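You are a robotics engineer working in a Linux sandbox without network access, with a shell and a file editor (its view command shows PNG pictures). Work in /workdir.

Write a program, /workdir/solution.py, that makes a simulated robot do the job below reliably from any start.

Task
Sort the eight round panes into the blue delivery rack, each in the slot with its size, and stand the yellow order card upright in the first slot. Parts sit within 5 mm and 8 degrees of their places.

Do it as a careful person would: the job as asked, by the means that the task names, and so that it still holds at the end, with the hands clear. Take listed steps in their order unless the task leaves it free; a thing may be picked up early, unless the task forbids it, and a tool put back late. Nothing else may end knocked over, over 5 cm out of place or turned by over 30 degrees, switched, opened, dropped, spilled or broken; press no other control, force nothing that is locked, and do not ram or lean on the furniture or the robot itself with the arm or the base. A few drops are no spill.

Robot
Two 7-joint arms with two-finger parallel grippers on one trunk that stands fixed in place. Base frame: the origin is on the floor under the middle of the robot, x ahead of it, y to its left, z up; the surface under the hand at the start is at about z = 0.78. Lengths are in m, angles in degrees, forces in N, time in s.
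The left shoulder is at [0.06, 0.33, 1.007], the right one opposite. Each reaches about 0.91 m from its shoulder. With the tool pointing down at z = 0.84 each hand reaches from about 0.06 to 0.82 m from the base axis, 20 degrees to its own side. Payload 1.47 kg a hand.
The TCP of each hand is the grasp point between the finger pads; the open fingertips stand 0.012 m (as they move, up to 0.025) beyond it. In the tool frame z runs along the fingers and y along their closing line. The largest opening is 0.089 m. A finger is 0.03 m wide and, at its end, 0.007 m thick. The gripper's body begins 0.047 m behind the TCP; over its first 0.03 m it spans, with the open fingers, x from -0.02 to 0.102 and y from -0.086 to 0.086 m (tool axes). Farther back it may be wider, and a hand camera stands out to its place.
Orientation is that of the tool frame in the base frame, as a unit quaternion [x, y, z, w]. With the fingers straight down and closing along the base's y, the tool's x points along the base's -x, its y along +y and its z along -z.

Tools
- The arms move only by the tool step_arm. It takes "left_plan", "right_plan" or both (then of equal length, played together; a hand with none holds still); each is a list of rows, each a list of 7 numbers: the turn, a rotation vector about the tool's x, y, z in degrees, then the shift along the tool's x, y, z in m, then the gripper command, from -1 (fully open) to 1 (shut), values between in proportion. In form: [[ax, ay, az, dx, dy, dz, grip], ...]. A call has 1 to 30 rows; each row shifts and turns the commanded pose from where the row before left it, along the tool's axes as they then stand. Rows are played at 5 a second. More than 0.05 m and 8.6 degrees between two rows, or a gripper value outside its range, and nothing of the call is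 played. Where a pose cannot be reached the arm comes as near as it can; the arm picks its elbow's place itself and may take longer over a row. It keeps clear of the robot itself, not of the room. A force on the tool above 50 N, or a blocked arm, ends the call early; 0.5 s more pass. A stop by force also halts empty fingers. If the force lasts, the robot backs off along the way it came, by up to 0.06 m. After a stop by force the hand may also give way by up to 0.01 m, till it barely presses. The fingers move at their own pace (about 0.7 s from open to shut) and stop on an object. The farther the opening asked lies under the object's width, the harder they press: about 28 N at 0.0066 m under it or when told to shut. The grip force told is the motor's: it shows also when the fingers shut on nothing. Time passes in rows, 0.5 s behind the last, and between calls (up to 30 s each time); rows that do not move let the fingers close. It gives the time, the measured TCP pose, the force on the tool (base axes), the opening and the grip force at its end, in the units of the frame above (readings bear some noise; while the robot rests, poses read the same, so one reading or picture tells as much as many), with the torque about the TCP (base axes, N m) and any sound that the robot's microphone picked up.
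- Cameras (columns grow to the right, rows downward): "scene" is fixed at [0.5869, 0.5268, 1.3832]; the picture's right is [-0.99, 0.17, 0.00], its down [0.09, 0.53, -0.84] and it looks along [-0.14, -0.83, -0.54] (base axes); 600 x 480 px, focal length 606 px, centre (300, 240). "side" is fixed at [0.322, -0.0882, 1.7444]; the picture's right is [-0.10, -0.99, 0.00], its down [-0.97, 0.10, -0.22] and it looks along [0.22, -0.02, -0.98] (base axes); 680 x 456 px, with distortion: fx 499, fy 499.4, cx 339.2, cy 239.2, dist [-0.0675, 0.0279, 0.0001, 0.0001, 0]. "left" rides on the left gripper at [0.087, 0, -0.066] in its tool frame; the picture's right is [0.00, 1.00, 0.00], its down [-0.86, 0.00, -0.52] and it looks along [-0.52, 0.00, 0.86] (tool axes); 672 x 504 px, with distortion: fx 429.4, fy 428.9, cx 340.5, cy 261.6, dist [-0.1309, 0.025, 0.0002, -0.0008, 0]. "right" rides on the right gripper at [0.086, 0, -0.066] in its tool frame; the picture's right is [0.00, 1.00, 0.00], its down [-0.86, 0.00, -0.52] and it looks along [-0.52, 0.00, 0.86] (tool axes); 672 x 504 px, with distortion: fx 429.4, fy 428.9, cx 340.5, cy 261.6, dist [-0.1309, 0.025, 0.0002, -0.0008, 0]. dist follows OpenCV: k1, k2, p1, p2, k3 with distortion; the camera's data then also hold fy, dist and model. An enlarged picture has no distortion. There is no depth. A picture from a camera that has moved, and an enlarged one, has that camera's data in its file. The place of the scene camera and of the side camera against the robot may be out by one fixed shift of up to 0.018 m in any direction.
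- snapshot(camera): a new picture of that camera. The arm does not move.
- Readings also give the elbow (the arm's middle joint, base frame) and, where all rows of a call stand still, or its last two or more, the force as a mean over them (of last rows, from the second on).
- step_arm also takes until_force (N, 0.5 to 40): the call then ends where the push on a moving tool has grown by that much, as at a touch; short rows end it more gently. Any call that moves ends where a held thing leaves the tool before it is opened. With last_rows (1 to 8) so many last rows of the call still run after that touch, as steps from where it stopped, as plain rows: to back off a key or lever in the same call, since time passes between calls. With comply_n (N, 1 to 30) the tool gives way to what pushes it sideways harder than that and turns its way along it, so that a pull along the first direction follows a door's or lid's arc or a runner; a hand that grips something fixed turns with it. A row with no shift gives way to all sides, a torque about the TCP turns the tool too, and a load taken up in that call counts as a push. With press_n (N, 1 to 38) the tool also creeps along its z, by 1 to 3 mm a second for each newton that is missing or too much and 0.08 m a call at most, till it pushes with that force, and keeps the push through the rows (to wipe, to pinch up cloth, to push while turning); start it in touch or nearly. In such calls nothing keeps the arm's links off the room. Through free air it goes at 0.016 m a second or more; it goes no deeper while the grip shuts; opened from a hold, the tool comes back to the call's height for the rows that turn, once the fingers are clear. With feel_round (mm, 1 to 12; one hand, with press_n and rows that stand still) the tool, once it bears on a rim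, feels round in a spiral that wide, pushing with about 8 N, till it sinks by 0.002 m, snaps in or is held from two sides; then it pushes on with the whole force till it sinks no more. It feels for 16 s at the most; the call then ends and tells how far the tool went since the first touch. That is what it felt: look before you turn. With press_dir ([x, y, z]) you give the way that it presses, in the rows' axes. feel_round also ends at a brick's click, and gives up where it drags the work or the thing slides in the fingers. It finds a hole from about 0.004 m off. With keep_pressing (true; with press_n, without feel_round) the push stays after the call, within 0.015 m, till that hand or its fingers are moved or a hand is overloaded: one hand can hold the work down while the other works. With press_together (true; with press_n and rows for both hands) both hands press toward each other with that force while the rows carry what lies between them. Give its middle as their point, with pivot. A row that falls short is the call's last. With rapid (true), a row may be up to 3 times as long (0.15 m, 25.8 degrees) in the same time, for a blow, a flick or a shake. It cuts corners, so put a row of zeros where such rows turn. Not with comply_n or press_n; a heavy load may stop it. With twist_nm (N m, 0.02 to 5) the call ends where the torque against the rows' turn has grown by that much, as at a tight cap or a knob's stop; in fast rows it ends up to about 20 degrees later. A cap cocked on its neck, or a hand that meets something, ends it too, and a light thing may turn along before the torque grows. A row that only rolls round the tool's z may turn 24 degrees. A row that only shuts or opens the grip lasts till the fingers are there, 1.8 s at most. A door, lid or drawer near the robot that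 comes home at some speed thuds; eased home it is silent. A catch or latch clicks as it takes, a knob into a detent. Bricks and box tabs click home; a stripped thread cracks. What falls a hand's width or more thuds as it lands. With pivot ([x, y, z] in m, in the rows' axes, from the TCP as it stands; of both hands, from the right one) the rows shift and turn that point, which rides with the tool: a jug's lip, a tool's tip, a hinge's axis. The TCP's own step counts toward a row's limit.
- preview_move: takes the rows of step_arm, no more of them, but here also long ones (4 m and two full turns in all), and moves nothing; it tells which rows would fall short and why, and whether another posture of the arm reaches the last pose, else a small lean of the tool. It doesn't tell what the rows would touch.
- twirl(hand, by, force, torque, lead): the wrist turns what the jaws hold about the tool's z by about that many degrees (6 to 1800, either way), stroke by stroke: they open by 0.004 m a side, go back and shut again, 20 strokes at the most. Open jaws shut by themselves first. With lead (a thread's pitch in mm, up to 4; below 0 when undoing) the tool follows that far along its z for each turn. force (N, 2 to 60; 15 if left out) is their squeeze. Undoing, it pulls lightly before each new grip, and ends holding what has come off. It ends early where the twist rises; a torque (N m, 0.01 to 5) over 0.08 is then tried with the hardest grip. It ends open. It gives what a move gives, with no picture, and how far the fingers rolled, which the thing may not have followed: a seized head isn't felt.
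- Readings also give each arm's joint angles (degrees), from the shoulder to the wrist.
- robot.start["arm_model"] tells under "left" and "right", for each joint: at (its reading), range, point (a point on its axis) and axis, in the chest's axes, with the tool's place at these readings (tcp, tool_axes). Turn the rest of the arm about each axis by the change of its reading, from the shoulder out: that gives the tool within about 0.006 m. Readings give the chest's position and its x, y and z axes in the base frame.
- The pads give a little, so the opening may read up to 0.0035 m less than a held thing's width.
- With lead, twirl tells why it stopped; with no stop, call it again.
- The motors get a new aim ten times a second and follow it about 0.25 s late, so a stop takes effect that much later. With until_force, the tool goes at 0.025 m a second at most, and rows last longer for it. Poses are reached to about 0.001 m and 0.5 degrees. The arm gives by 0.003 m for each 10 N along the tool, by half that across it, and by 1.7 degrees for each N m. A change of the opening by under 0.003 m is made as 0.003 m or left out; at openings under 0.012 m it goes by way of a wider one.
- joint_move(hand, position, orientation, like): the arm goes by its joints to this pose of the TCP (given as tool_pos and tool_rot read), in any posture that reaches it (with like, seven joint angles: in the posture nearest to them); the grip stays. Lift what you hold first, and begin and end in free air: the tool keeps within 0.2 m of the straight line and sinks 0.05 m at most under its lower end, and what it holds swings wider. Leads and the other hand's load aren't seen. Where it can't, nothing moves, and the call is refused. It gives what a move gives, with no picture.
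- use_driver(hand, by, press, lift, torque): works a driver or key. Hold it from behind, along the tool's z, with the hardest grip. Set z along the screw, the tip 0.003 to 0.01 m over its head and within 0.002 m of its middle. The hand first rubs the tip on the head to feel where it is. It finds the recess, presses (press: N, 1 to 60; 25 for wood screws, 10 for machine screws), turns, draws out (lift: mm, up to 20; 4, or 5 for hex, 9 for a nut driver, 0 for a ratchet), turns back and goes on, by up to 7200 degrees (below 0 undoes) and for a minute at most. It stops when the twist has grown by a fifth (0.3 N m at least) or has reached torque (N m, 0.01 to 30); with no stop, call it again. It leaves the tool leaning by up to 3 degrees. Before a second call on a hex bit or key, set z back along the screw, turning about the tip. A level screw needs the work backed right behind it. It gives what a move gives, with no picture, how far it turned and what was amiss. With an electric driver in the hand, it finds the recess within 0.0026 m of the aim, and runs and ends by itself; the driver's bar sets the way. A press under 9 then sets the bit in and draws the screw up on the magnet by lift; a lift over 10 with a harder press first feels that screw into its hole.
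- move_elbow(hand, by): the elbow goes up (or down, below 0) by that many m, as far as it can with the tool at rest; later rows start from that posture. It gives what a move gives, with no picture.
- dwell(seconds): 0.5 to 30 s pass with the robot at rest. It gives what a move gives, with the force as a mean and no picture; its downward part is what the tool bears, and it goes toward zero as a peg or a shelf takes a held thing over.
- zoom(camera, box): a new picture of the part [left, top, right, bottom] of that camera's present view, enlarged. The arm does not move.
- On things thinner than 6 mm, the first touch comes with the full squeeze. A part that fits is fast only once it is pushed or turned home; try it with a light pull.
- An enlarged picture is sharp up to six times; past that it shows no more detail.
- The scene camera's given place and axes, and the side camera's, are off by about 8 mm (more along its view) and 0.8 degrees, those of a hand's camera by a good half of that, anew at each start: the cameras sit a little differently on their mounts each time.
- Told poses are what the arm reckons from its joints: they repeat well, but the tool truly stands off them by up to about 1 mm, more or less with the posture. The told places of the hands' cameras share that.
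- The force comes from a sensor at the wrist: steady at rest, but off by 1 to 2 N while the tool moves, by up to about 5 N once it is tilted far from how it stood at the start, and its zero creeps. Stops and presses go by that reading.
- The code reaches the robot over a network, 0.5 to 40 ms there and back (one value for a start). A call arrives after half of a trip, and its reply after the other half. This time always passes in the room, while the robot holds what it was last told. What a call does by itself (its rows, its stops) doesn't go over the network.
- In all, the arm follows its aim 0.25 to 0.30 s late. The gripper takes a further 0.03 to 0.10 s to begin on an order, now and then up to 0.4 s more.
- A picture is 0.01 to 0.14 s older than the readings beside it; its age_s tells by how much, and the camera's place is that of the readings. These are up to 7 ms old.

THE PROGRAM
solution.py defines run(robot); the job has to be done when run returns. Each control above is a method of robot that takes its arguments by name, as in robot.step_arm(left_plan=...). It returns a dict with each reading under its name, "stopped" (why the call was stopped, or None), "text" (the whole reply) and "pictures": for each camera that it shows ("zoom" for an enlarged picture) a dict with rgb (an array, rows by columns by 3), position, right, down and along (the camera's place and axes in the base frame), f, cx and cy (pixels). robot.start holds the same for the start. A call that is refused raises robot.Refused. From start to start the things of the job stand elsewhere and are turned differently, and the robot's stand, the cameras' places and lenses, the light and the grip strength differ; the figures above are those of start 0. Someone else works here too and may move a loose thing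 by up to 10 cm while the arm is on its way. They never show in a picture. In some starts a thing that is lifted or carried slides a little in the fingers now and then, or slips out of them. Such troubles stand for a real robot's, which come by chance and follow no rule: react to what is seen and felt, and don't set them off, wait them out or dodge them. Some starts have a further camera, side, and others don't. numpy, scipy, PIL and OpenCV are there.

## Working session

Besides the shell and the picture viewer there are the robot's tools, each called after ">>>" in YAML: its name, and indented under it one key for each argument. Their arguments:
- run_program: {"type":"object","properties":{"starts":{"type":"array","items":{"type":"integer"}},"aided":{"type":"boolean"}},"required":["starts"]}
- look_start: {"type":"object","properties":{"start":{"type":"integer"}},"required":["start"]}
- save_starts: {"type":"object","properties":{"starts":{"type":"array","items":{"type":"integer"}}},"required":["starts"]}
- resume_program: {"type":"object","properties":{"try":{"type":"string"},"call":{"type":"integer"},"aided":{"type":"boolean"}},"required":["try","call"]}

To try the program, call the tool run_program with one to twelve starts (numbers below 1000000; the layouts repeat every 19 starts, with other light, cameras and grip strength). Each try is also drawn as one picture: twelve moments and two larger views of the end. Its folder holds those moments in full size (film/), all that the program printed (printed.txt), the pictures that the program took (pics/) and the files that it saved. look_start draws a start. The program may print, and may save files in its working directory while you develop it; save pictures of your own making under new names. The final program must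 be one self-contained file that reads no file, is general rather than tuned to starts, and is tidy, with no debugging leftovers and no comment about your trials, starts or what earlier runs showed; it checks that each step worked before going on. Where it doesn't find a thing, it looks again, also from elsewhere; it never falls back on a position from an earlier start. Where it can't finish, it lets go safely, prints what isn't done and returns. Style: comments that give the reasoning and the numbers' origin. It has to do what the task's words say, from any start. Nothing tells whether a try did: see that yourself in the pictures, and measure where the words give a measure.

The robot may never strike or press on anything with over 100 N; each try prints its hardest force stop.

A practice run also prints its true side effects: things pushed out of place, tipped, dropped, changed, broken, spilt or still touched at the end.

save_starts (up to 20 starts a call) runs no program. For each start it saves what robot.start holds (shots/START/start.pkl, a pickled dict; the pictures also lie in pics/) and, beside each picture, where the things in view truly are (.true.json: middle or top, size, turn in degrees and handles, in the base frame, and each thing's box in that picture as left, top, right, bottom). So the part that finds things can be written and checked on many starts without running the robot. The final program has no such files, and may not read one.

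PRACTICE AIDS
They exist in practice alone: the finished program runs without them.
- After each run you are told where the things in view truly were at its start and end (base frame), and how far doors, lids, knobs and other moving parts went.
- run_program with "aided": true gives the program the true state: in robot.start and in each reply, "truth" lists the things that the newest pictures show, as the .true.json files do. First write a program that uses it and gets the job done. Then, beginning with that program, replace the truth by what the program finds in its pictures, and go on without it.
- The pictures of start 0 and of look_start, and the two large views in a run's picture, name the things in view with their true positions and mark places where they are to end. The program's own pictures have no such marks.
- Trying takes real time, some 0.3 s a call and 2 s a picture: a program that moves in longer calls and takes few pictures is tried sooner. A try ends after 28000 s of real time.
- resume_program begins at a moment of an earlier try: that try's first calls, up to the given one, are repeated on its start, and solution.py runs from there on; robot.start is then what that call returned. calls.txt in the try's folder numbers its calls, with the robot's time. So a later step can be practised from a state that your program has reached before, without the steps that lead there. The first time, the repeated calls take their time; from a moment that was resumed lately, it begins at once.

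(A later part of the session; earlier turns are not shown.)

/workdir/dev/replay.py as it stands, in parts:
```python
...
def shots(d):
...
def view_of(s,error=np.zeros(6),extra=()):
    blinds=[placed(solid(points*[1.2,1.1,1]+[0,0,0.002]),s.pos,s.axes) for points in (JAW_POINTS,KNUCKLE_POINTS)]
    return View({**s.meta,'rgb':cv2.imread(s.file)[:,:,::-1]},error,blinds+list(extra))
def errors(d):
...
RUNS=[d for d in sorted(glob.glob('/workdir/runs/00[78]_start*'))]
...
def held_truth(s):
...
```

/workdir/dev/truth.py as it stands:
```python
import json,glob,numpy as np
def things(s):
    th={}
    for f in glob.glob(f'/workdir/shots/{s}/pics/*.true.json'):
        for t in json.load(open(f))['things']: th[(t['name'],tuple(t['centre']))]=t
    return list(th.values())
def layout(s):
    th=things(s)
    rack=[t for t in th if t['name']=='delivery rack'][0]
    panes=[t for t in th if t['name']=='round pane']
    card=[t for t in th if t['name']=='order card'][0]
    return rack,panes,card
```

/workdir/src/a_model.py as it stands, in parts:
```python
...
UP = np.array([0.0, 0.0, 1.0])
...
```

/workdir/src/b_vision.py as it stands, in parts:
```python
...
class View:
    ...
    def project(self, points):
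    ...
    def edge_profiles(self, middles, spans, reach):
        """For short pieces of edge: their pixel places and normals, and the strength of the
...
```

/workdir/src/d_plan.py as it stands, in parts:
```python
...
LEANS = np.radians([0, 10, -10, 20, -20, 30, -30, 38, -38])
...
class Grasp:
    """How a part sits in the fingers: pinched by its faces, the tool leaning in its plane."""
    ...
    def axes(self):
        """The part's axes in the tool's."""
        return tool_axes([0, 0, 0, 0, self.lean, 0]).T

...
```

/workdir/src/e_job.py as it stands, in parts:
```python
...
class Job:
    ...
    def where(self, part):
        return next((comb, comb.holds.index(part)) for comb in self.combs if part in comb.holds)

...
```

```bash
cd /workdir; cat src/e_job.py; cat dev/aided.py dev/logger.py dev/replay.py
```

```text
# ---------------------------------------------------------------------------------------------
# The job
# ---------------------------------------------------------------------------------------------
PARK = (0.24, 0.6, 1.13)  # beside the trunk, off the work and out of the other arm's way
# Viewpoints of the right hand (y of the aim, yaw, lean, tip); the left hand's are their mirror
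# images. They differ in all three angles, which is what brings out the error of the mount.
TOUR = [(-0.18, 140, 10, 0), (-0.05, 90, 30, 0), (-0.15, 30, 25, 12), (-0.05, -40, 20, 0),
        (0.05, -85, 8, -12), (0.0, -125, 0, 10)]


class Job:
    def __init__(self, robot):
        self.hands = [Hand(robot, "right"), Hand(robot, "left")]
        self.combs = self.stand, self.rack = Comb("stand"), Comb("rack")
        self.way_back = []

    def park(self, hand):
        place = np.array(PARK) * [1, hand.side, 1]
        wind = np.clip(hand.pose[3] - hand.heading(hand.pose), -2, 2)
        if np.linalg.norm(hand.pose[:3] - place) > 0.02:
            hand.go(np.array([*place, hand.heading(place) + wind, 0, 0]))

    def travel(self, hand, pose):
        for other in self.hands:
            if other is not hand:
                self.park(other)
        hand.go(pose)

    def prepare(self):
        for hand in self.hands:
            hand.go(raised(hand.pose, max(0, 1.1 - hand.pose[2])))
        for hand in sorted(self.hands, key=lambda hand: -abs(hand.pose[1])):
            self.park(hand)
            hand.raise_elbow()
            hand.set_gap(WORK_GAP)

    def tour(self, hand):
        views = []
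        stops = [hand.viewpoint([0.53, -hand.side * y, TABLE + 0.03], 0.42, -hand.side * yaw, lean, -hand.side * tip)
                 for y, yaw, lean, tip in TOUR]
        for pose in stops[::1 if abs(stops[0][3] - hand.pose[3]) < abs(stops[-1][3] - hand.pose[3]) else -1]:
            pose[2] = max(pose[2], 1.09)
            self.travel(hand, pose)
            views.append(hand.look())
        if hand.error is None:
            hand.error = mount_error(views)
            for view in views:
                view.eye, view.axes = corrected(view.told, hand.error)
        return views

    def survey(self):
        tours = {hand: self.tour(hand) for hand in self.hands[::-1]}
        self.find(sum(tours.values(), []))
        for hand, views in tours.items():
            high = np.mean([fit_comb(comb, comb.pose, views, free_height=True)[0][2] for comb in self.combs]) - TABLE
            hand.error[:3] += high * np.array([0, -0.52, 0.86])
            print("high", hand.name, high)
            for view in views:
                view.eye, view.axes = corrected(view.told, hand.error)

    def check(self, hand, comb):
        other = self.rack if comb is self.stand else self.stand
        view = hand.look()
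        pose, quality = fit_comb(comb, comb.pose, [view], [other.outer(), *other.contents()])
        self.note(comb, pose, quality, hand)
        return view

    def where(self, part):
        return next((comb, comb.holds.index(part)) for comb in self.combs if part in comb.holds)

    def approach(self, hand, comb, way):
        self.travel(hand, way[2])
        self.check(hand, comb)
        self.way_back = way
        hand.go(way[1], way[0])
        self.check(hand, comb)

    def withdraw(self, hand):
        if self.way_back:
            lifted, *rest = self.way_back
            hand.go(raised(hand.pose, max(0, lifted[2] - hand.pose[2])), *rest)
        self.way_back = []

    def pick(self, hand, grasp, comb, slot, side, way):
        self.approach(hand, comb, way)
        seated = grasp.pose(hand, comb, slot, side, grasp.lean)
        lifted = raised(seated, way[0][2] - seated[2])
        hand.go(lifted)
        if hand.feel_to(seated, 4):
            raise Trouble("touch on the way down")
        hand.set_gap(0)
        if hand.gap < 0.001:
            hand.set_gap(WORK_GAP)
            raise Trouble("nothing there")
        hand.held = grasp
        comb.holds[slot] = None
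        if hand.feel_to(lifted, 8):
            raise Trouble("stop in lifting " + hand.reply["stopped"])
        self.withdraw(hand)

    def put(self, hand, comb, slot, side, way):
        grasp = hand.held
        self.approach(hand, comb, way)
        seated = grasp.pose(hand, comb, slot, side, grasp.lean)
        lifted = raised(seated, way[0][2] - seated[2])
        hand.go(lifted)
        for offset in (0, 0.001, -0.001, 0.002, -0.002, 0.003, -0.003):
            aim = seated + [*(offset * turn_z(comb.pose[3])[:, 0]), 0, 0, 0]
            hand.go(raised(aim, hand.pose[2] - aim[2]))
            stopped = hand.feel_to(raised(aim, -0.004), 4)
            print("  in", offset, stopped, (hand.pose - aim)[:3] * 1000)
            if hand.pose[2] - seated[2] < (0.019 if grasp.part.is_card else 0.027):
                break
            hand.go(raised(hand.pose, 0.004))
        else:
            raise Trouble("not in")
        hand.held = None
        hand.set_gap(WORK_GAP)
        comb.holds[slot] = grasp.part
        self.withdraw(hand)

    def deliver(self, part):
        target = (self.rack, part.slot)
        for _ in range(5):
            room = Room(self.combs, part)
            hand = next((hand for hand in self.hands if hand.held), None)
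            try:
                if not hand:
                    source = self.where(part)
                    plan = plan_carry(self.hands, room, part, source, target)
                    if not plan:
                        raise RuntimeError("no plan")
                    _, hand, grasp, side_out, out, side_in, into = plan
                    print("MOVE", part.name, hand.name, np.degrees(grasp.lean), side_out, side_in)
                    self.pick(hand, grasp, *source, side_out, out)
                else:
                    ways = [(way_out(hand, room, *target, hand.held, side, hand.held.lean), side) for side in (0, 1)]
                    (_, into), side_in = min([w for w in ways if w[0]], key=lambda w: w[0][0])
                self.put(hand, *target, side_in, into)
                return
            except Trouble as trouble:
                print("TROUBLE", trouble)
                if "left the tool" in str(trouble):
                    self.slipped(hand)
                elif "moved" not in str(trouble):
                    raise
                self.withdraw(hand)

    def run(self):
        self.prepare()
        self.survey()
        for part in PARTS[::-1]:
            self.deliver(part)
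        for hand in self.hands:
            self.park(hand)

class Aided(Job):
    def true_pose(s, comb):
        t = [t for k, t in s.robot.truth.items() if k[0] == ("delivery rack" if comb.is_rack else "pane stand")][0]
        a = np.radians(t["yaw"]); d = 0.014 * comb.is_rack
        return np.array([t["centre"][0] - d * np.cos(a), t["centre"][1] - d * np.sin(a), t["foot_top_z"][0], a])
    def find(s, views):
        s.stand.holds = [PARTS[k] for k in (0, 4, 1, 6, 3, 8, 2, 7, 5)]
        for h in s.hands: print(h.name, h.error[:3] * 1000, np.degrees(h.error[3:]))
        for c in s.combs:
            c.pose = s.true_pose(c)
    def note(s, comb, pose, quality, hand):
        t = s.true_pose(comb)
        d = pose - t; d[:3] = turn_z(t[3]).T @ d[:3] * 1000; d[3] = np.degrees(wrap(d[3]))
        slide = ""
        if hand.held:
            p = hand.held.part; h = s.robot.truth["order card" if p.is_card else "round pane", round(2 * p.half_width, 3)]
            slide = ("slide", (tool_axes(hand.pose).T @ (h["centre"] - hand.pose[:3]) - hand.held.middle) * 1000, h["tilt"])
        if abs(d[:2]).max() > 1.5 or quality < 0.4 or slide and abs(slide[1]).max() > 2: print("   ", s.robot.n, comb.name, "fit-true", d, round(quality, 2), *slide)
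        if np.linalg.norm((t - comb.pose)[:2]) > 0.004:
            print("MOVED", comb.name, comb.pose, t); comb.pose = t
            raise Trouble("moved")
        if quality > 0.35: comb.pose = pose
    def slipped(s, hand):
        p = hand.held.part; hand.held = None
        print("  SLIP at", hand.pose, hand.gap, hand.reply["t"]); hand.set_gap(WORK_GAP); hand.look(); s.robot.snapshot(camera="scene")
        h = s.robot.truth["order card" if p.is_card else "round pane", round(2 * p.half_width, 3)]
        print("  SLIPPED", h)
        for c in s.combs:
            for k in range(9):
                if np.linalg.norm(c.seat(k, p) - h["centre"]) < 0.004:
                    c.holds[k] = p; return
        raise RuntimeError("lost")

def run(robot):
    robot = Logged(robot)
    job = Aided(robot); job.robot = robot
    try:
        job.run()
    except Exception:
        print(traceback.format_exc()[-400:])
        robot.dwell(seconds=1)
        for c in ("scene", "right", "left"): robot.snapshot(camera=c)
    robot.save()

import pickle, time, traceback
np.set_printoptions(precision=2, suppress=True, linewidth=200)
class Logged:
    def __init__(s, robot):
        s.r, s.start, s.Refused, s.log, s.truth, s.n = robot, robot.start, robot.Refused, [], {}, 0
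        s.see(robot.start); s.wall = {}; s.t0 = time.time()
    def see(s, r):
        if r.get("truth"):
            s.now = r["truth"]
            for t in r["truth"]:
                s.truth[t["name"], max(t.get("size", [0]))] = t
    def __getattr__(s, name):
        def call(**k):
            t = time.time(); r = getattr(s.r, name)(**k); s.n += 1; s.see(r)
            s.wall[name] = s.wall.get(name, 0) + time.time() - t
            if r.get("stopped") and "as much as was asked" not in r["stopped"]: print("  STOP", s.n, r["stopped"])
            for a in r:
                if "sound" in a or "hear" in a: print("  SOUND", s.n, a, r[a])
            s.log.append((s.n, name, k, {a: b for a, b in r.items() if a != "pictures"},
                          {c: {a: b for a, b in p.items() if a != "rgb"} for c, p in r.get("pictures", {}).items()}))
            return r
        return call
    def save(s):
        print("WALL", {k: round(v) for k, v in s.wall.items()}, round(time.time() - s.t0), "cpu", round(time.process_time()))
        pickle.dump(s.log, open("log.pkl", "wb"))
import sys,pickle,time,glob,json,os; sys.path.insert(0,'/workdir/dev')
from truth import *
exec(''.join(open(f'/workdir/src/{n}.py').read() for n in ('a_model','b_vision','c_arm','d_plan')))
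np.set_printoptions(precision=2,suppress=True,linewidth=220)
ORDER=(0,4,1,6,3,8,2,7,5)
def true_combs(s):
    rack,panes,card=layout(s%19)
    r=Comb('rack'); a=np.radians(rack['yaw']); r.pose=np.array([rack['centre'][0]-.014*np.cos(a),rack['centre'][1]-.014*np.sin(a),.78,a])
    st=Comb('stand'); c=[p for p in panes if p['size'][0]==0.095][0]; st.pose=np.array([*c['centre'][:2],.78,np.radians(c['yaw'])])
    st.holds=[PARTS[k] for k in ORDER]
    return st,r
class Shot: pass
def shots(d):
    "hand-camera snapshots of a run: n, hand, picture(), pose, axes, gap, truth"
    L=pickle.load(open(d+'/log.pkl','rb')); files=[f for f in sorted(glob.glob(d+'/pics/*.png'),key=lambda f:int(os.path.basename(f).split('_')[0])) if '/000_' not in f]
    out=[];last=None;k=0
    for n,name,args,r,p in L:
        if 'left_tool_pos' in r: last=r
        for cam,meta in p.items():
            f=files[k];k+=1; assert f.endswith(cam+'.png'),(f,cam)
            if cam not in('left','right'): continue
            s=Shot(); s.n,s.hand,s.file,s.meta,s.truth=n,cam,f,meta,r.get('truth')
            s.gap=last[cam+'_finger_gap']
            eye,ax=told_pose(meta); M=np.array([[0,-.8552,-.5183],[1,0,0],[0,-.5183,.8552]])
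            s.axes=ax@Rotation.from_matrix(M).as_matrix().T; s.pos=eye-s.axes@[0.087 if cam=='left' else .086,0,-.066]
            s.told=np.array(last[cam+'_tool_pos']); out.append(s)
    return out
def view_of(s,error=np.zeros(6),extra=()):
    blinds=[placed(solid(points*[1.2,1.1,1]+[0,0,0.002]),s.pos,s.axes) for points in (JAW_POINTS,KNUCKLE_POINTS)]
    return View({**s.meta,'rgb':cv2.imread(s.file)[:,:,::-1]},error,blinds+list(extra))
def errors(d):
    f=d+'/err.pkl'
    if not os.path.exists(f):
        S=shots(d)[:12]; e={}; cs=true_combs(int(d.split('start')[1]))
        for h in ('left','right'):
            V=[view_of(s) for s in S if s.hand==h]; e[h]=mount_error(V); e[h+'0']=e[h].copy()
            V=[view_of(s,e[h]) for s in S if s.hand==h]
            high=np.mean([fit_comb(c,c.pose,V,free_height=True)[0][2] for c in cs])-TABLE
            e[h][:3]+=high*np.array([0,-.52,.86])
        pickle.dump(e,open(f,'wb'))
    return pickle.load(open(f,'rb'))
RUNS=[d for d in sorted(glob.glob('/workdir/runs/00[78]_start*'))]
def num(d): return int(d.split('start')[1])
def held_truth(s):
    "the part in the fingers by the truth: (part, middle in the tool's axes, tilt)"
    if s.gap>0.008 or not s.truth: return None
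    for t in s.truth:
        if t['name'] in('round pane','order card') and np.linalg.norm(t['centre']-s.pos)<0.12:
            m=s.axes.T@(t['centre']-s.pos)
            if abs(m[1])<0.004:
                return PARTS[0 if t['name']=='order card' else int(round((t['size'][0]-.065)/.01))],m,t['tilt']
```

```bash
cd /workdir; cat dev/t4.py; echo ------; cat dev/t2.py; echo -----; cat dev/truth.py; echo ----; cat dev/t7.py dev/t8.py; ls runs/008_start4 runs/008_start4/pics | head -60; cat runs/008_start4/printed.txt | head -60
```

```text
from replay import *
for d in RUNS[:5]+RUNS[6:15]+RUNS[-1:]+RUNS[5:6]:
    S=shots(d)[:12]; e=errors(d); V=[view_of(s,e[s.hand+'0']) for s in S]
    for c in true_combs(num(d)):
        t=c.pose; c.pose=None; c.holds=[None]*9; out=[]
        def diff(g):
            dd=turn_z(t[3]).T@(g-t)[:3]*1000; return f"|{dd[0]:5.1f}{dd[1]:5.1f}{np.degrees(wrap(2*(g[3]-t[3]))/2):5.1f}"
        t0=time.time(); g=guess_comb(c,V); out.append(diff(g))
        g[3]=t[3]+wrap(2*(g[3]-t[3]))/2
        for flip in (0,np.pi):
            p,q=fit_comb(c,g+[0,0,0,flip],V,shift=.022,turn=3.5); out+=[diff(p),f"q{q:.2f} f{facing(c,p,V):.2f}"]
            if not flip: c.pose=p
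        r,b=colour_fit(c,c.pose,V); out+=[f"{np.nanmin(r):.2f} {np.nanmax(b):.2f}",f"{time.time()-t0:.1f}s"]
        if not c.is_rack:
            t0=time.time(); R=rim_scores(c,V); i,j=linear_sum_assignment(-R)
            true=R[np.arange(8),np.array(ORDER[1:])-1]; R2=R.copy(); R2[np.arange(8),np.array(ORDER[1:])-1]=0
            out+=[tuple(j+1)==ORDER[1:],true,true-R2.max(1),f"{time.time()-t0:.1f}s"]
        print(d[-7:],c.name[:4],*out,flush=True)
------
import sys,pickle,time; sys.path.insert(0,'dev')
from truth import *
exec(''.join(open(f'src/{n}.py').read() for n in ('a_model','b_vision','c_arm','d_plan')))
np.set_printoptions(precision=2,suppress=True,linewidth=200)
class R: start=pickle.load(open('shots/0/start.pkl','rb'))
hands=[Hand(R,'left'),Hand(R,'right')]
def combs(s):
    rack,panes,card=layout(s)
    r=Comb('rack'); a=np.radians(rack['yaw']); r.pose=np.array([rack['centre'][0]-.014*np.cos(a),rack['centre'][1]-.014*np.sin(a),.78,a])
    st=Comb('stand'); c=[p for p in panes if p['size'][0]==0.095][0]; st.pose=np.array([*c['centre'][:2],.78,np.radians(c['yaw'])])
    st.holds=[PARTS[k] for k in (0,4,1,6,3,8,2,7,5)]
    return st,r
if __name__=='__main__':
  for s in range(19):
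    st,r=combs(s); out=[]; t=time.time()
    for part in PARTS[::-1]:
        k=st.holds.index(part); p=plan_carry(hands,Room([st,r],part),part,(st,k),(r,part.slot))
        out.append('---' if p is None else f"{p[1].name[0]}{np.degrees(p[2].lean):.0f}{'F' if p[3]!=p[5] else ''}({p[0]:.2f})")
        st.holds[k]=None; r.holds[part.slot]=part
    print(s,*[f'{o:12s}' for o in out],round(time.time()-t))
-----
import json,glob,numpy as np
def things(s):
    th={}
    for f in glob.glob(f'/workdir/shots/{s}/pics/*.true.json'):
        for t in json.load(open(f))['things']: th[(t['name'],tuple(t['centre']))]=t
    return list(th.values())
def layout(s):
    th=things(s)
    rack=[t for t in th if t['name']=='delivery rack'][0]
    panes=[t for t in th if t['name']=='round pane']
    card=[t for t in th if t['name']=='order card'][0]
    return rack,panes,card
----
from replay import *
ims=[]
for d,ns in (('008_start13',(44,46,154,156,190,192)),('008_start15',(45,47,176,178)),('008_start9',(44,46))):
    d='/workdir/runs/'+d; e=errors(d)
    for s in shots(d):
        h=held_truth(s)
        if h and (s.n in ns or s.n-2 in ns[:1]):
            v=view_of(s,e[s.hand]); im=cv2.resize(cv2.imread(s.file),None,fx=2,fy=2,interpolation=cv2.INTER_CUBIC)
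            part,m,_=h; a=np.linspace(0,2*np.pi,400)
            pts=s.pos+(m*[1,0,1]+part.half_width*np.column_stack([np.cos(a),0*a,np.sin(a)]))@s.axes.T
            uv=v.project(pts)*2+.5
            for k in (uv[:,1].argmin(),uv[:,1].argmax()): cv2.line(im,(int(uv[k,0])+40,int(uv[k,1])),(int(uv[k,0])+60,int(uv[k,1])),(0,0,255),1)
            c=int(uv[:,0].mean()); ims.append(im[:,c-70:c+70]); print(s.n,part.name,m*1000,uv[:,1].min()/2,uv[:,1].max()/2)
cv2.imwrite('/workdir/v/a.png',np.hstack(ims))
from replay import *
for d in RUNS:
    L=pickle.load(open(d+'/log.pkl','rb')); prev=None; k0=0
    for n,name,k,r,p in L:
        if 'left_tool_pos' not in r or not r.get('truth'): continue
        cur=None
        for h in('left','right'):
            if r[h+'_finger_gap']<.007:
                A=Rotation.from_quat(r[h+'_tool_rot']).as_matrix()
                for t in r['truth']:
                    if t['name'] in('round pane','order card'):
                        m=A.T@(np.array(t['centre'])-r[h+'_tool_pos'])
                        if abs(m[1])<.004 and np.linalg.norm(m)<.13: cur=(m,A,r[h+'_tool_pos'][2],t['size'][0],r['t'],t['tilt'])
        if cur and not prev: t0=r['t']; z0=cur[2]; k0=n
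        if cur and prev and np.linalg.norm(cur[0]-prev[0])>.0022:
            print(d[-11:],n,'call',n-k0,'guarded' if 'until_force' in k else '       ',cur[3],'t %.1f-%.1f'%(prev[4]-t0,cur[4]-t0),'z %.0f-%.0f'%((prev[2]-z0)*1e3,(cur[2]-z0)*1e3),cur[1]@(cur[0]-prev[0])*1000,cur[5])
        prev=cur
runs/008_start4:
calls.txt
err.pkl
film
film.png
log.pkl
pics
printed.txt
solution.py

runs/008_start4/pics:
000_left.json
000_left.png
000_right.json
000_right.png
000_scene.json
000_scene.png
000_side.json
000_side.png
012_left.json
012_left.png
014_left.json
014_left.png
016_left.json
016_left.png
019_left.json
019_left.png
022_left.json
022_left.png
024_left.json
024_left.png
028_right.json
028_right.png
031_right.json
031_right.png
033_right.json
033_right.png
036_right.json
036_right.png
038_right.json
038_right.png
040_right.json
040_right.png
043_right.json
043_right.png
045_right.json
045_right.png
055_right.json
055_right.png
057_right.json
057_right.png
066_right.json
066_right.png
068_right.json
068_right.png
078_right.json
078_right.png
080_right.json
080_right.png
089_right.json
right [ 3.2  -6.41 -2.17] [-0.06  0.28 -0.71]
left [0.39 0.32 4.33] [ 0.1  -0.08  0.16]
high left -0.0007219964585097882
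high right 0.0002316929929890854
MOVE the 145 mm pane right 0.0 0 0
    34 stand fit-true [-1.67 -0.94  0.    0.22] 0.59
    45 rack fit-true [ 1.7  -0.47  0.   -0.37] 0.66 slide [ 0.81 -0.01  0.22] 90
  in 0 True [-0.17  0.29  2.08]
MOVE the 135 mm pane right 0.0 0 0
    52 stand fit-true [-1.7  -0.98  0.    0.04] 0.62
    61 rack fit-true [-0.08  0.02  0.   -0.28] 0.68 slide [0.58 0.21 6.04] 90
    63 rack fit-true [ 2.4  -0.24  0.   -0.3 ] 0.66 slide [0.43 0.14 5.91] 90
  in 0 True [ 0.1  -1.1   7.16]
MOVE the 125 mm pane right 0.0 0 0
    79 rack fit-true [ 3.05  0.1   0.   -0.34] 0.71 slide [0.06 0.58 0.44] 90
    81 rack fit-true [ 2.36 -0.07  0.   -0.3 ] 0.7 slide [-0.79  0.12 -0.34] 90
  in 0 True [-0.   -0.52  0.93]
MOVE the 115 mm pane right 10.0 1 1
    97 rack fit-true [ 2.24 -0.19  0.   -0.33] 0.65 slide [-2.46 -0.2   7.48] 90
    99 rack fit-true [ 1.51 -0.06  0.   -0.37] 0.65 slide [-2.7  -0.22  7.96] 90
  in 0 True [ 0.27 -0.61  9.17]
MOVE the 105 mm pane right 0.0 0 0
    106 stand fit-true [-1.56 -0.38  0.    0.05] 0.58
    117 rack fit-true [ 2.36 -0.11  0.   -0.34] 0.67 slide [-0.23 -0.09  2.25] 90
  in 0 True [-0.09  0.04  3.88]
MOVE the 95 mm pane right 0.0 0 0
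    124 stand fit-true [-1.53 -0.96  0.    0.08] 0.62
    133 rack fit-true [ 2.56  0.12  0.   -0.34] 0.71 slide [-0.39  0.44 -0.05] 90
  in 0 True [-0.54  0.16  0.55]
MOVE the 85 mm pane right 0.0 0 0
    151 rack fit-true [ 2.43  0.17  0.   -0.36] 0.69 slide [ 0.44 -0.18 -0.84] 90
  in 0 True [-0.61 -0.09  0.53]
MOVE the 75 mm pane right 0.0 0 0
    162 stand fit-true [-1.35  0.77  0.    0.08] 0.38
    169 rack fit-true [ 2.56  0.3   0.   -0.37] 0.7 slide [-0.43 -0.19 -0.13] 90
  in 0 True [ 0.16 -0.59  0.1 ]
MOVE the order card right 0.0 0 0
    178 stand fit-true [-1.66  0.61  0.    0.07] 0.56
    187 rack fit-true [ 2.58  0.22  0.   -0.38] 0.65 slide [-0.53  0.38  5.61] 1
    189 rack fit-true [ 0.84  0.18  0.   -0.44] 0.57 slide [0.04 0.69 6.44] 1
  in 0 True [0.55 0.09 6.6 ]
WALL {'step_arm': 470, 'joint_move': 5, 'snapshot': 69} 549 cpu 8
```

View /workdir/start0/pics/000_scene.png

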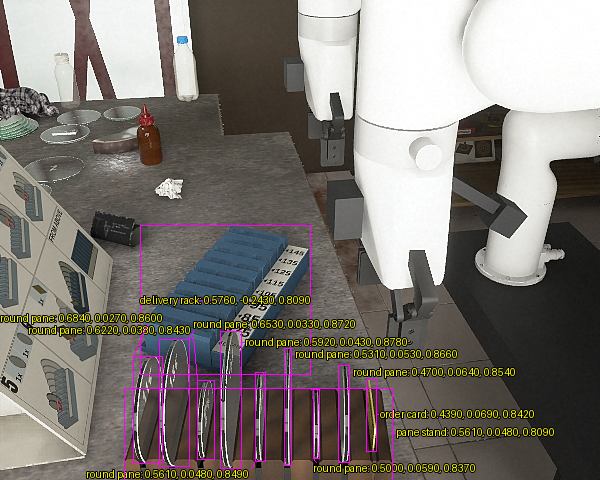

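View /workdir/start0/pics/000_side.png

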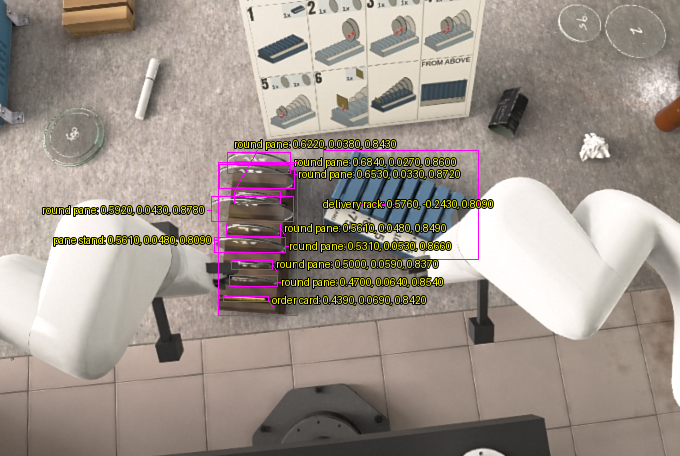

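```bash
cd /workdir/dev; cat > t9.py <<'E'
from replay import *
rows=[]
for d in RUNS:
    for s in shots(d):
        h=held_truth(s)
        if h:
            part,m,t=h
            lean=np.arcsin(s.axes[2,0])
            g=Grasp(part,abs(lean)); sl=m-g.middle
            rows.append((d[-11:],s.n,s.file,part.slot,round(np.degrees(lean)),*(sl*1000)))
pickle.dump(rows,open('/tmp/held.pkl','wb'))
print(len(rows))
for r in rows:
    if abs(r[-1])>9.5: print(r[0],r[1],r[2][-14:],r[3],r[4],np.round(r[5:],1))
E
python t9.py; python t8.py | awk '{print}' | head -70
```

```text
288
/007_start3 110 s/136_left.png 5 10 [-2.5  0.4 15.8]
/007_start3 112 s/138_left.png 5 10 [-5.   0.8 20.3]
/007_start3 138 s/167_left.png 5 10 [-4.8  0.9 20.2]
/007_start6 109 s/133_left.png 5 20 [-17.8   0.5  46.8]
/007_start7 172 /203_right.png 2 0 [-0.8 -0.5 60.2]
008_start13 154 s/185_left.png 2 0 [-2.2  0.2 24.9]
008_start13 156 s/187_left.png 2 0 [-1.1  0.5 25.4]
008_start13 190 s/224_left.png 0 10 [-1.9 -0.1  9.8]
008_start15 45 s/058_left.png 8 0 [ 0.1 -0.4 12.7]
008_start15 47 s/060_left.png 8 0 [ 1.4 -0.5 12.7]
008_start15 84 /106_right.png 6 0 [ 1.4  0.5 10.5]
/008_start5 60 /075_right.png 7 0 [-1.2 -0.1 15.1]
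/008_start5 62 /078_right.png 7 0 [-1.5 -0.6 15.3]
/007_start1 72 call 10 guarded 0.135 t 15.3-18.3 z 55-7 [ 0.66 -0.94 -5.78] 90
/007_start1 178 call 4         0.085 t 6.0-11.2 z 175-176 [ 0.26  0.52 -3.92] 90
/007_start3 49 call 6         0.145 t 9.5-11.7 z 171-54 [-0.95  0.59 -5.36] 90
/007_start3 90 call 6         0.125 t 9.7-11.9 z 172-55 [ 0.58  0.28 -4.9 ] 90
/007_start3 106 call 1 guarded 0.115 t 0.0-2.9 z 0-57 [  1.03  -0.05 -15.73] 90
/007_start3 111 call 6         0.115 t 9.4-11.7 z 174-55 [-1.58 -0.15 -5.38] 90
/007_start6 46 call 4         0.145 t 6.8-10.0 z 171-170 [-0.4  -0.66 -5.73] 90
/007_start6 105 call 1 guarded 0.115 t 0.0-2.5 z 0-49 [  0.07   0.22 -49.26] 89
/007_start7 149 call 4         0.095 t 6.0-11.5 z 175-173 [-0.05  1.11 -5.  ] 90
/007_start7 169 call 1 guarded 0.085 t 0.0-3.1 z 0-59 [  0.1   1.2 -59.2] 90
/007_start8 104 call 1 guarded 0.115 t 0.0-2.9 z 0-57 [-0.74 -1.18 -2.96] 90
/007_start8 106 call 3         0.115 t 4.2-6.0 z 56-173 [ 0.32 -1.08 -3.8 ] 90
/007_start8 127 call 4         0.105 t 6.0-12.5 z 174-174 [ 0.64 -0.14 -7.1 ] 90
/007_start8 154 call 10 guarded 0.095 t 14.0-17.2 z 58-4 [-0.02 -0.03 -3.63] 90
008_start12 43 call 3         0.145 t 4.5-8.1 z 171-170 [-1.2  -1.44 -3.05] 90
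008_start12 117 call 2         0.105 t 2.9-4.7 z 58-174 [-0.64  0.25 -5.59] 90
008_start13 65 call 5         0.135 t 8.6-10.8 z 171-56 [-0.58 -0.15 -2.5 ] 90
008_start13 151 call 1 guarded 0.085 t 0.0-3.0 z 0-60 [ -0.71   0.24 -25.51] 91
008_start13 189 call 3         0.072 t 4.3-8.6 z 162-162 [ -0.59   0.81 -10.21] 0
008_start15 42 call 1 guarded 0.145 t 0.0-2.9 z 0-54 [  0.4  -0.4 -13.4] 90
008_start15 62 call 3         0.135 t 4.7-9.5 z 172-172 [-0.71 -1.27 -5.71] 90
008_start15 81 call 3         0.125 t 4.9-9.7 z 171-172 [ 0.44 -0.02 -5.2 ] 90
008_start15 83 call 5         0.125 t 9.7-11.9 z 172-54 [ 0.1   0.69 -3.6 ] 90
008_start15 174 call 3         0.075 t 4.7-11.5 z 176-174 [ 0.73 -0.5  -3.8 ] 90
008_start15 177 call 6         0.075 t 12.7-15.0 z 175-59 [-0.26  0.26 -5.71] 90
008_start16 64 call 5         0.135 t 7.6-10.0 z 171-55 [-0.23  1.06 -3.6 ] 90
008_start16 158 call 5         0.085 t 8.2-10.4 z 178-60 [-0.   0.  -3.8] 90
/008_start4 60 call 3         0.135 t 4.7-10.6 z 172-173 [ 0.51 -1.26 -6.6 ] 90
/008_start4 96 call 3         0.115 t 4.7-10.6 z 173-173 [ 0.77 -1.02 -7.09] 90
/008_start4 116 call 5         0.105 t 11.2-13.4 z 174-57 [-0.1  0.3 -2.6] 90
/008_start4 185 call 2         0.072 t 2.5-4.2 z 46-162 [-0.   -0.1  -7.29] 1
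/008_start5 41 call 3         0.145 t 4.5-8.0 z 170-171 [ 0.25  0.08 -5.7 ] 90
/008_start5 57 call 1 guarded 0.135 t 0.0-2.8 z 0-55 [ -0.53  -0.69 -13.9 ] 90
/008_start5 130 call 2         0.095 t 2.9-4.7 z 58-175 [ 0.36 -0.05 -3.9 ] 90
/008_start5 149 call 3         0.085 t 4.7-8.3 z 176-177 [-0.44 -0.19 -6.4 ] 90
/008_start6 62 call 3         0.135 t 5.3-8.9 z 171-173 [ 0.63 -0.62 -2.19] 90
/008_start6 80 call 3         0.125 t 4.7-7.7 z 173-173 [-0.28 -0.71 -8.5 ] 90
/008_start7 62 call 3         0.135 t 4.5-8.0 z 171-172 [-0.32  1.14 -2.77] 90
```

```bash
cd /workdir/dev; cat > t10.py <<'E'
from replay import *
rows=pickle.load(open('/tmp/held.pkl','rb'))
big=[r for r in rows if 9.5<r[-1]<30 and r[3]>0]
ims=[]
for r in big[::2]+big[-1:]:
    same=[q for q in rows if q[0]==r[0] and abs(q[-1])<2 and q[3]>0 and q[2][-8:]==r[2][-8:]]
    q=min(same,key=lambda q:abs(q[3]-r[3])*10+abs(q[1]-r[1])*.01)
    for x in (r,q):
        im=cv2.imread(x[2])[:,280:400].copy(); cv2.putText(im,f"{x[3]} s{x[-1]:.0f}",(2,14),0,.5,(0,0,255),1); ims.append(im)
cv2.imwrite('/workdir/v/a.png',cv2.resize(np.hstack(ims),None,fx=1.4,fy=1.8,interpolation=cv2.INTER_CUBIC))
E
python t10.py
```

```text
(no output)
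```

View /workdir/v/a.png

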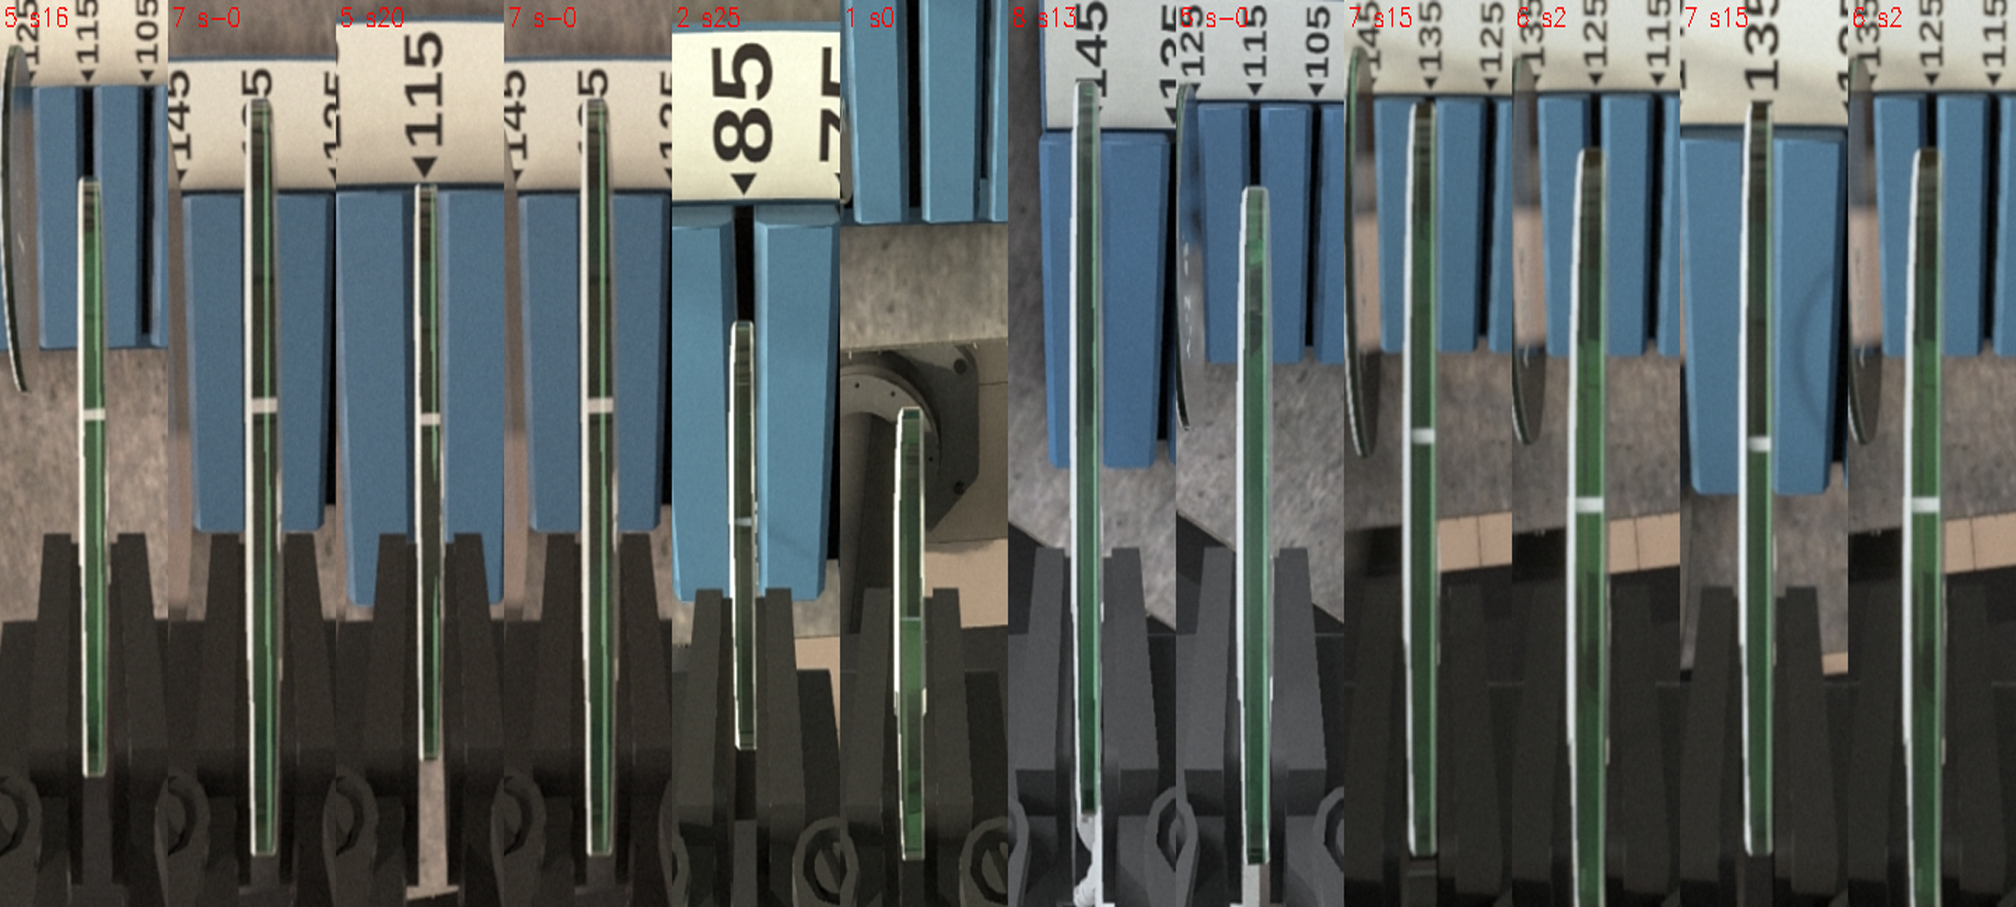

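```bash
cd /workdir/dev; cat > t11.py <<'E'
from replay import *
def slide_scores(view,pos,axes,grasp,c=0.03,base=0.5,reach=2):
    part=grasp.part
    ring=part.outline
    n=4 if not part.is_card else 16
    a,b=ring,np.roll(ring,1,0)
    if not part.is_card:
        t=np.linspace(0,2*np.pi,120,endpoint=False); a=part.half_width*np.column_stack([np.cos(t),0*t,np.sin(t)]); b=np.roll(a,1,0); n=1
    mids=np.vstack([a+(b-a)*(k+.5)/n for k in range(n)]); spans=np.vstack([(b-a)/n]*n)
    R=axes@grasp.axes(); mids=mids@R.T; spans=spans@R.T
    out=np.cross(spans,R[:,1]); out*=np.sign((out*mids).sum(1))[:,None]
    S=np.arange(-3,33)*1e-3; sc=[]
    for s in S:
        p=pos+axes@grasp.middle-s*UP+mids
        uv=view.project(p); seen=((view.eye-p)*out).sum(1)>0; seen&=(uv[:,1]>2)&(uv[:,1]<view.size[1]-3)
        p,sp=p[seen],spans[seen]
        length=np.linalg.norm(view.project(p+sp/2)-view.project(p-sp/2),axis=1)
        best=-1e9
        st=[view.edge_profiles(p+f*part.thick/2*R[:,1],sp,6) for f in (-1,1)]
        # same image direction for both faces
        w=[np.where((n_[:,0]>0)[:,None],s_,s_[:,::-1]) for _,n_,s_ in st]
        w=[cv2.dilate(x.astype(np.float32),np.ones((1,2*reach+1))) for x in w]
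        m=np.minimum(*w); v=m**2/(m**2+c**2)-base
        sc.append((length@v).max())
    return S,np.array(sc)
if __name__=='__main__':
    data=[]
    for d in RUNS:
        e=errors(d)
        for s in shots(d):
            h=held_truth(s)
            if h:
                part,m,t=h
                best=min((Grasp(part,l) for l in LEANS),key=lambda g:abs(g.lean-np.arcsin(s.axes[2,0])))
                true=(s.axes@(best.middle-m))[2]
                if true<0.033: data.append((d[-11:],s,e[s.hand],best,true))
    res=[]
    for name,s,e,g,true in data:
        v=view_of(s,e); r=[]
        for c in (0.02,0.04,0.07):
            S,sc=slide_scores(v,s.pos,s.axes,g,c); r.append(S[sc.argmax()]*1000)
        res.append((g.part.slot,true*1000,*r))
        if abs(r[1]-true*1000)>4 or true>.009: print(name,s.n,s.file[-14:],g.part.slot,round(np.degrees(g.lean)),round(true*1000,1),r)
    res=np.array(res)
    for k in range(9):
        r=res[res[:,0]==k]; print(k,len(r),np.median(r[:,2:]-r[:,1:2],0),(r[:,2:]-r[:,1:2]).min(0),(r[:,2:]-r[:,1:2]).max(0))
E
time python t11.py 2>&1 | tail -80
```

```text
008_start16 101 s/125_left.png 5 30 0.1 [np.float64(5.0), np.float64(10.0), np.float64(10.0)]
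008_start16 103 s/127_left.png 5 30 0.2 [np.float64(16.0), np.float64(21.0), np.float64(25.0)]
008_start16 120 /147_right.png 4 0 0.7 [np.float64(13.000000000000002), np.float64(13.000000000000002), np.float64(13.000000000000002)]
008_start16 122 /149_right.png 4 0 0.9 [np.float64(9.000000000000002), np.float64(13.000000000000002), np.float64(5.0)]
008_start16 138 /167_right.png 3 0 1.7 [np.float64(11.0), np.float64(16.0), np.float64(13.000000000000002)]
008_start16 157 s/188_left.png 2 10 -1.6 [np.float64(3.0), np.float64(8.0), np.float64(8.0)]
008_start16 176 /209_right.png 1 0 0.8 [np.float64(1.0), np.float64(13.000000000000002), np.float64(13.000000000000002)]
008_start16 178 /211_right.png 1 0 0.8 [np.float64(22.0), np.float64(22.0), np.float64(20.0)]
008_start17 42 /052_right.png 8 0 1.6 [np.float64(12.0), np.float64(12.0), np.float64(16.0)]
008_start17 62 s/078_left.png 7 20 0.6 [np.float64(10.0), np.float64(15.0), np.float64(18.000000000000004)]
008_start17 64 s/080_left.png 7 20 0.5 [np.float64(8.0), np.float64(27.0), np.float64(31.0)]
008_start17 81 /101_right.png 6 0 1.4 [np.float64(4.0), np.float64(11.0), np.float64(13.000000000000002)]
008_start17 83 /104_right.png 6 0 1.7 [np.float64(7.0), np.float64(13.000000000000002), np.float64(13.000000000000002)]
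008_start17 100 s/124_left.png 5 20 -0.1 [np.float64(7.0), np.float64(15.0), np.float64(16.0)]
008_start17 102 s/126_left.png 5 20 -0.5 [np.float64(10.0), np.float64(13.000000000000002), np.float64(14.0)]
008_start17 137 /166_right.png 3 0 1.4 [np.float64(-1.0), np.float64(19.0), np.float64(22.0)]
008_start17 175 /208_right.png 1 0 0.5 [np.float64(0.0), np.float64(22.0), np.float64(22.0)]
/008_start4 99 /123_right.png 5 10 9.3 [np.float64(9.000000000000002), np.float64(10.0), np.float64(16.0)]
/008_start4 187 /223_right.png 0 0 6.5 [np.float64(23.0), np.float64(19.0), np.float64(23.0)]
/008_start4 189 /226_right.png 0 0 7.3 [np.float64(22.0), np.float64(23.0), np.float64(23.0)]
/008_start5 42 /052_right.png 8 0 6.9 [np.float64(19.0), np.float64(22.0), np.float64(25.0)]
/008_start5 44 /055_right.png 8 0 6.5 [np.float64(12.0), np.float64(26.000000000000004), np.float64(25.0)]
/008_start5 60 /075_right.png 7 0 15.2 [np.float64(27.0), np.float64(32.0), np.float64(32.0)]
/008_start5 62 /078_right.png 7 0 15.3 [np.float64(26.000000000000004), np.float64(31.0), np.float64(32.0)]
/008_start5 78 /098_right.png 6 0 1.5 [np.float64(14.0), np.float64(20.0), np.float64(24.0)]
/008_start5 80 /100_right.png 6 0 1.7 [np.float64(12.0), np.float64(20.0), np.float64(20.0)]
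/008_start5 96 /119_right.png 5 0 1.3 [np.float64(12.0), np.float64(19.0), np.float64(22.0)]
/008_start5 98 /121_right.png 5 0 1.7 [np.float64(11.0), np.float64(19.0), np.float64(19.0)]
/008_start5 114 /140_right.png 4 0 0.2 [np.float64(4.0), np.float64(16.0), np.float64(19.0)]
/008_start5 116 /142_right.png 4 0 0.1 [np.float64(13.000000000000002), np.float64(18.000000000000004), np.float64(22.0)]
/008_start5 132 /160_right.png 3 0 5.6 [np.float64(16.0), np.float64(19.0), np.float64(26.000000000000004)]
/008_start5 134 /163_right.png 3 0 6.0 [np.float64(17.0), np.float64(18.000000000000004), np.float64(21.0)]
/008_start5 150 /181_right.png 2 0 6.8 [np.float64(5.0), np.float64(31.0), np.float64(32.0)]
/008_start5 152 /183_right.png 2 0 6.6 [np.float64(6.0), np.float64(21.0), np.float64(22.0)]
/008_start5 186 /220_right.png 0 0 0.4 [np.float64(28.0), np.float64(32.0), np.float64(30.0)]
/008_start5 188 /223_right.png 0 0 0.5 [np.float64(24.0), np.float64(24.0), np.float64(21.0)]
/008_start6 45 /056_right.png 8 10 2.3 [np.float64(10.0), np.float64(14.0), np.float64(18.000000000000004)]
/008_start6 47 /059_right.png 8 10 2.2 [np.float64(1.0), np.float64(14.0), np.float64(16.0)]
/008_start6 63 /079_right.png 7 38 3.6 [np.float64(13.000000000000002), np.float64(16.0), np.float64(32.0)]
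/008_start6 65 /082_right.png 7 38 3.5 [np.float64(13.000000000000002), np.float64(16.0), np.float64(19.0)]
/008_start6 81 /102_right.png 6 0 8.5 [np.float64(13.000000000000002), np.float64(32.0), np.float64(32.0)]
/008_start6 83 /104_right.png 6 0 8.3 [np.float64(8.0), np.float64(13.000000000000002), np.float64(18.000000000000004)]
/008_start6 101 s/125_left.png 5 20 -0.4 [np.float64(2.0), np.float64(4.0), np.float64(23.0)]
/008_start6 103 s/128_left.png 5 20 -0.5 [np.float64(7.0), np.float64(25.0), np.float64(30.0)]
/008_start6 120 /147_right.png 4 0 0.7 [np.float64(28.0), np.float64(28.0), np.float64(30.0)]
/008_start6 122 /150_right.png 4 0 0.7 [np.float64(0.0), np.float64(9.000000000000002), np.float64(9.000000000000002)]
/008_start6 139 s/169_left.png 3 0 -0.9 [np.float64(0.0), np.float64(5.0), np.float64(32.0)]
/008_start6 141 s/171_left.png 3 0 -0.3 [np.float64(0.0), np.float64(4.0), np.float64(12.0)]
/008_start6 157 s/189_left.png 2 0 -0.1 [np.float64(26.000000000000004), np.float64(32.0), np.float64(32.0)]
/008_start6 159 s/191_left.png 2 0 0.1 [np.float64(1.0), np.float64(5.0), np.float64(9.000000000000002)]
/008_start6 195 /231_right.png 0 0 0.4 [np.float64(14.0), np.float64(25.0), np.float64(25.0)]
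/008_start6 197 /233_right.png 0 0 1.0 [np.float64(19.0), np.float64(19.0), np.float64(22.0)]
/008_start7 43 /054_right.png 8 0 1.1 [np.float64(8.0), np.float64(8.0), np.float64(16.0)]
/008_start7 45 /056_right.png 8 0 0.6 [np.float64(-2.0), np.float64(10.0), np.float64(16.0)]
/008_start7 63 s/079_left.png 7 30 2.6 [np.float64(12.0), np.float64(12.0), np.float64(28.0)]
/008_start7 65 s/081_left.png 7 30 2.9 [np.float64(4.0), np.float64(12.0), np.float64(28.0)]
/008_start7 84 /105_right.png 6 0 0.3 [np.float64(1.0), np.float64(9.000000000000002), np.float64(10.0)]
/008_start7 101 s/125_left.png 5 30 1.1 [np.float64(11.0), np.float64(12.0), np.float64(12.0)]
/008_start7 103 s/127_left.png 5 30 0.5 [np.float64(6.0), np.float64(9.000000000000002), np.float64(24.0)]
/008_start7 192 /227_right.png 0 0 0.5 [np.float64(12.0), np.float64(16.0), np.float64(22.0)]
/008_start7 194 /229_right.png 0 0 0.2 [np.float64(14.0), np.float64(21.0), np.float64(25.0)]
/008_start9 44 /055_right.png 8 38 2.2 [np.float64(9.000000000000002), np.float64(27.0), np.float64(31.0)]
/008_start9 46 /058_right.png 8 38 2.4 [np.float64(24.0), np.float64(28.0), np.float64(32.0)]
/008_start9 64 s/081_left.png 7 30 -0.1 [np.float64(16.0), np.float64(22.0), np.float64(27.0)]
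/008_start9 66 s/083_left.png 7 30 -0.7 [np.float64(0.0), np.float64(25.0), np.float64(26.000000000000004)]
/008_start9 102 s/126_left.png 5 20 -0.2 [np.float64(17.0), np.float64(28.0), np.float64(28.0)]
/008_start9 104 s/129_left.png 5 20 0.5 [np.float64(4.0), np.float64(28.0), np.float64(29.0)]
/008_start9 121 /148_right.png 4 0 1.2 [np.float64(10.0), np.float64(17.0), np.float64(17.0)]
/008_start9 123 /150_right.png 4 0 1.7 [np.float64(11.0), np.float64(15.0), np.float64(17.0)]
/008_start9 142 s/172_left.png 3 0 0.7 [np.float64(9.000000000000002), np.float64(9.000000000000002), np.float64(9.000000000000002)]
/008_start9 195 /230_right.png 0 0 1.3 [np.float64(6.0), np.float64(7.0), np.float64(6.0)]
0 28 [12.49 15.57 20.73] [-2.98 -3.06 -1.52] [32.03 32.03 31.52]
1 28 [-0.37  1.45  2.14] [-3.66 -4.66 -2.91] [21.23 31.55 31.55]
2 28 [-0.17  1.8   2.99] [-3.68 -2.9  -2.68] [26.3  32.07 32.07]
3 30 [-1.07  1.22  2.5 ] [-4.82 -4.79 -3.23] [11.05 17.58 32.91]
4 30 [-1.81 -0.02  2.06] [-8.94 -8.94 -2.87] [27.33 27.33 29.33]
5 34 [ 3.   10.7  16.84] [-4.74 -2.81 -0.18] [22.99 33.81 33.81]
6 36 [0.14 1.81 8.39] [-11.45  -2.71  -1.71] [26.95 29.95 31.33]
7 36 [ 5.48 10.49 18.68] [-4.77 -2.77 -1.34] [17.92 31.29 32.29]
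8 36 [ 1.19  7.02 13.99] [-7.7  -5.7  -3.84] [21.56 31.15 32.15]
real	0m28.743s
user	0m28.527s
sys	0m0.276s
```

```bash
cd /workdir/dev; cat > t12.py <<'E'
from replay import *
data=[]
for d in RUNS:
    e=errors(d)
    for s in shots(d):
        h=held_truth(s)
        if h:
            part,m,t=h
            best=min((Grasp(part,l) for l in LEANS),key=lambda g:abs(g.lean-np.arcsin(s.axes[2,0])))
            true=(s.axes@(best.middle-m))[2]
            if true<0.033: data.append((d[-11:],s,e[s.hand],best,true,m))
ims=[]
for name,s,e,g,true,m in data[3::5]:
    v=view_of(s,e); im=cv2.imread(s.file); a=np.linspace(0,2*np.pi,400)
    o=g.part.outline if g.part.is_card else g.part.half_width*np.column_stack([np.cos(a),0*a,np.sin(a)])
    uv=v.project(s.pos+(m*[1,0,1]+o@g.axes().T)@s.axes.T); k=uv[:,1].argmax(); c=int(uv[k,0])
    im=np.pad(im,((0,30),(0,0),(0,0))); cv2.line(im,(c+22,int(uv[k,1])),(c+34,int(uv[k,1])),(0,0,255),1)
    im=(255*(im[330:,c-35:c+35]/255)**.7).astype(np.uint8); im=cv2.resize(im,None,fx=1.5,fy=1.5,interpolation=cv2.INTER_CUBIC)
    cv2.putText(im,f"{g.part.slot} s{true*1000:.0f} l{np.degrees(g.lean):.0f}",(2,14),0,.45,(0,0,255),1); ims.append(im)
n=19; cv2.imwrite('/workdir/v/a.png',np.vstack([np.hstack(ims[k*n:k*n+n]) for k in range(len(ims)//n)]))
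E
python t12.py
```

```text
(no output)
```

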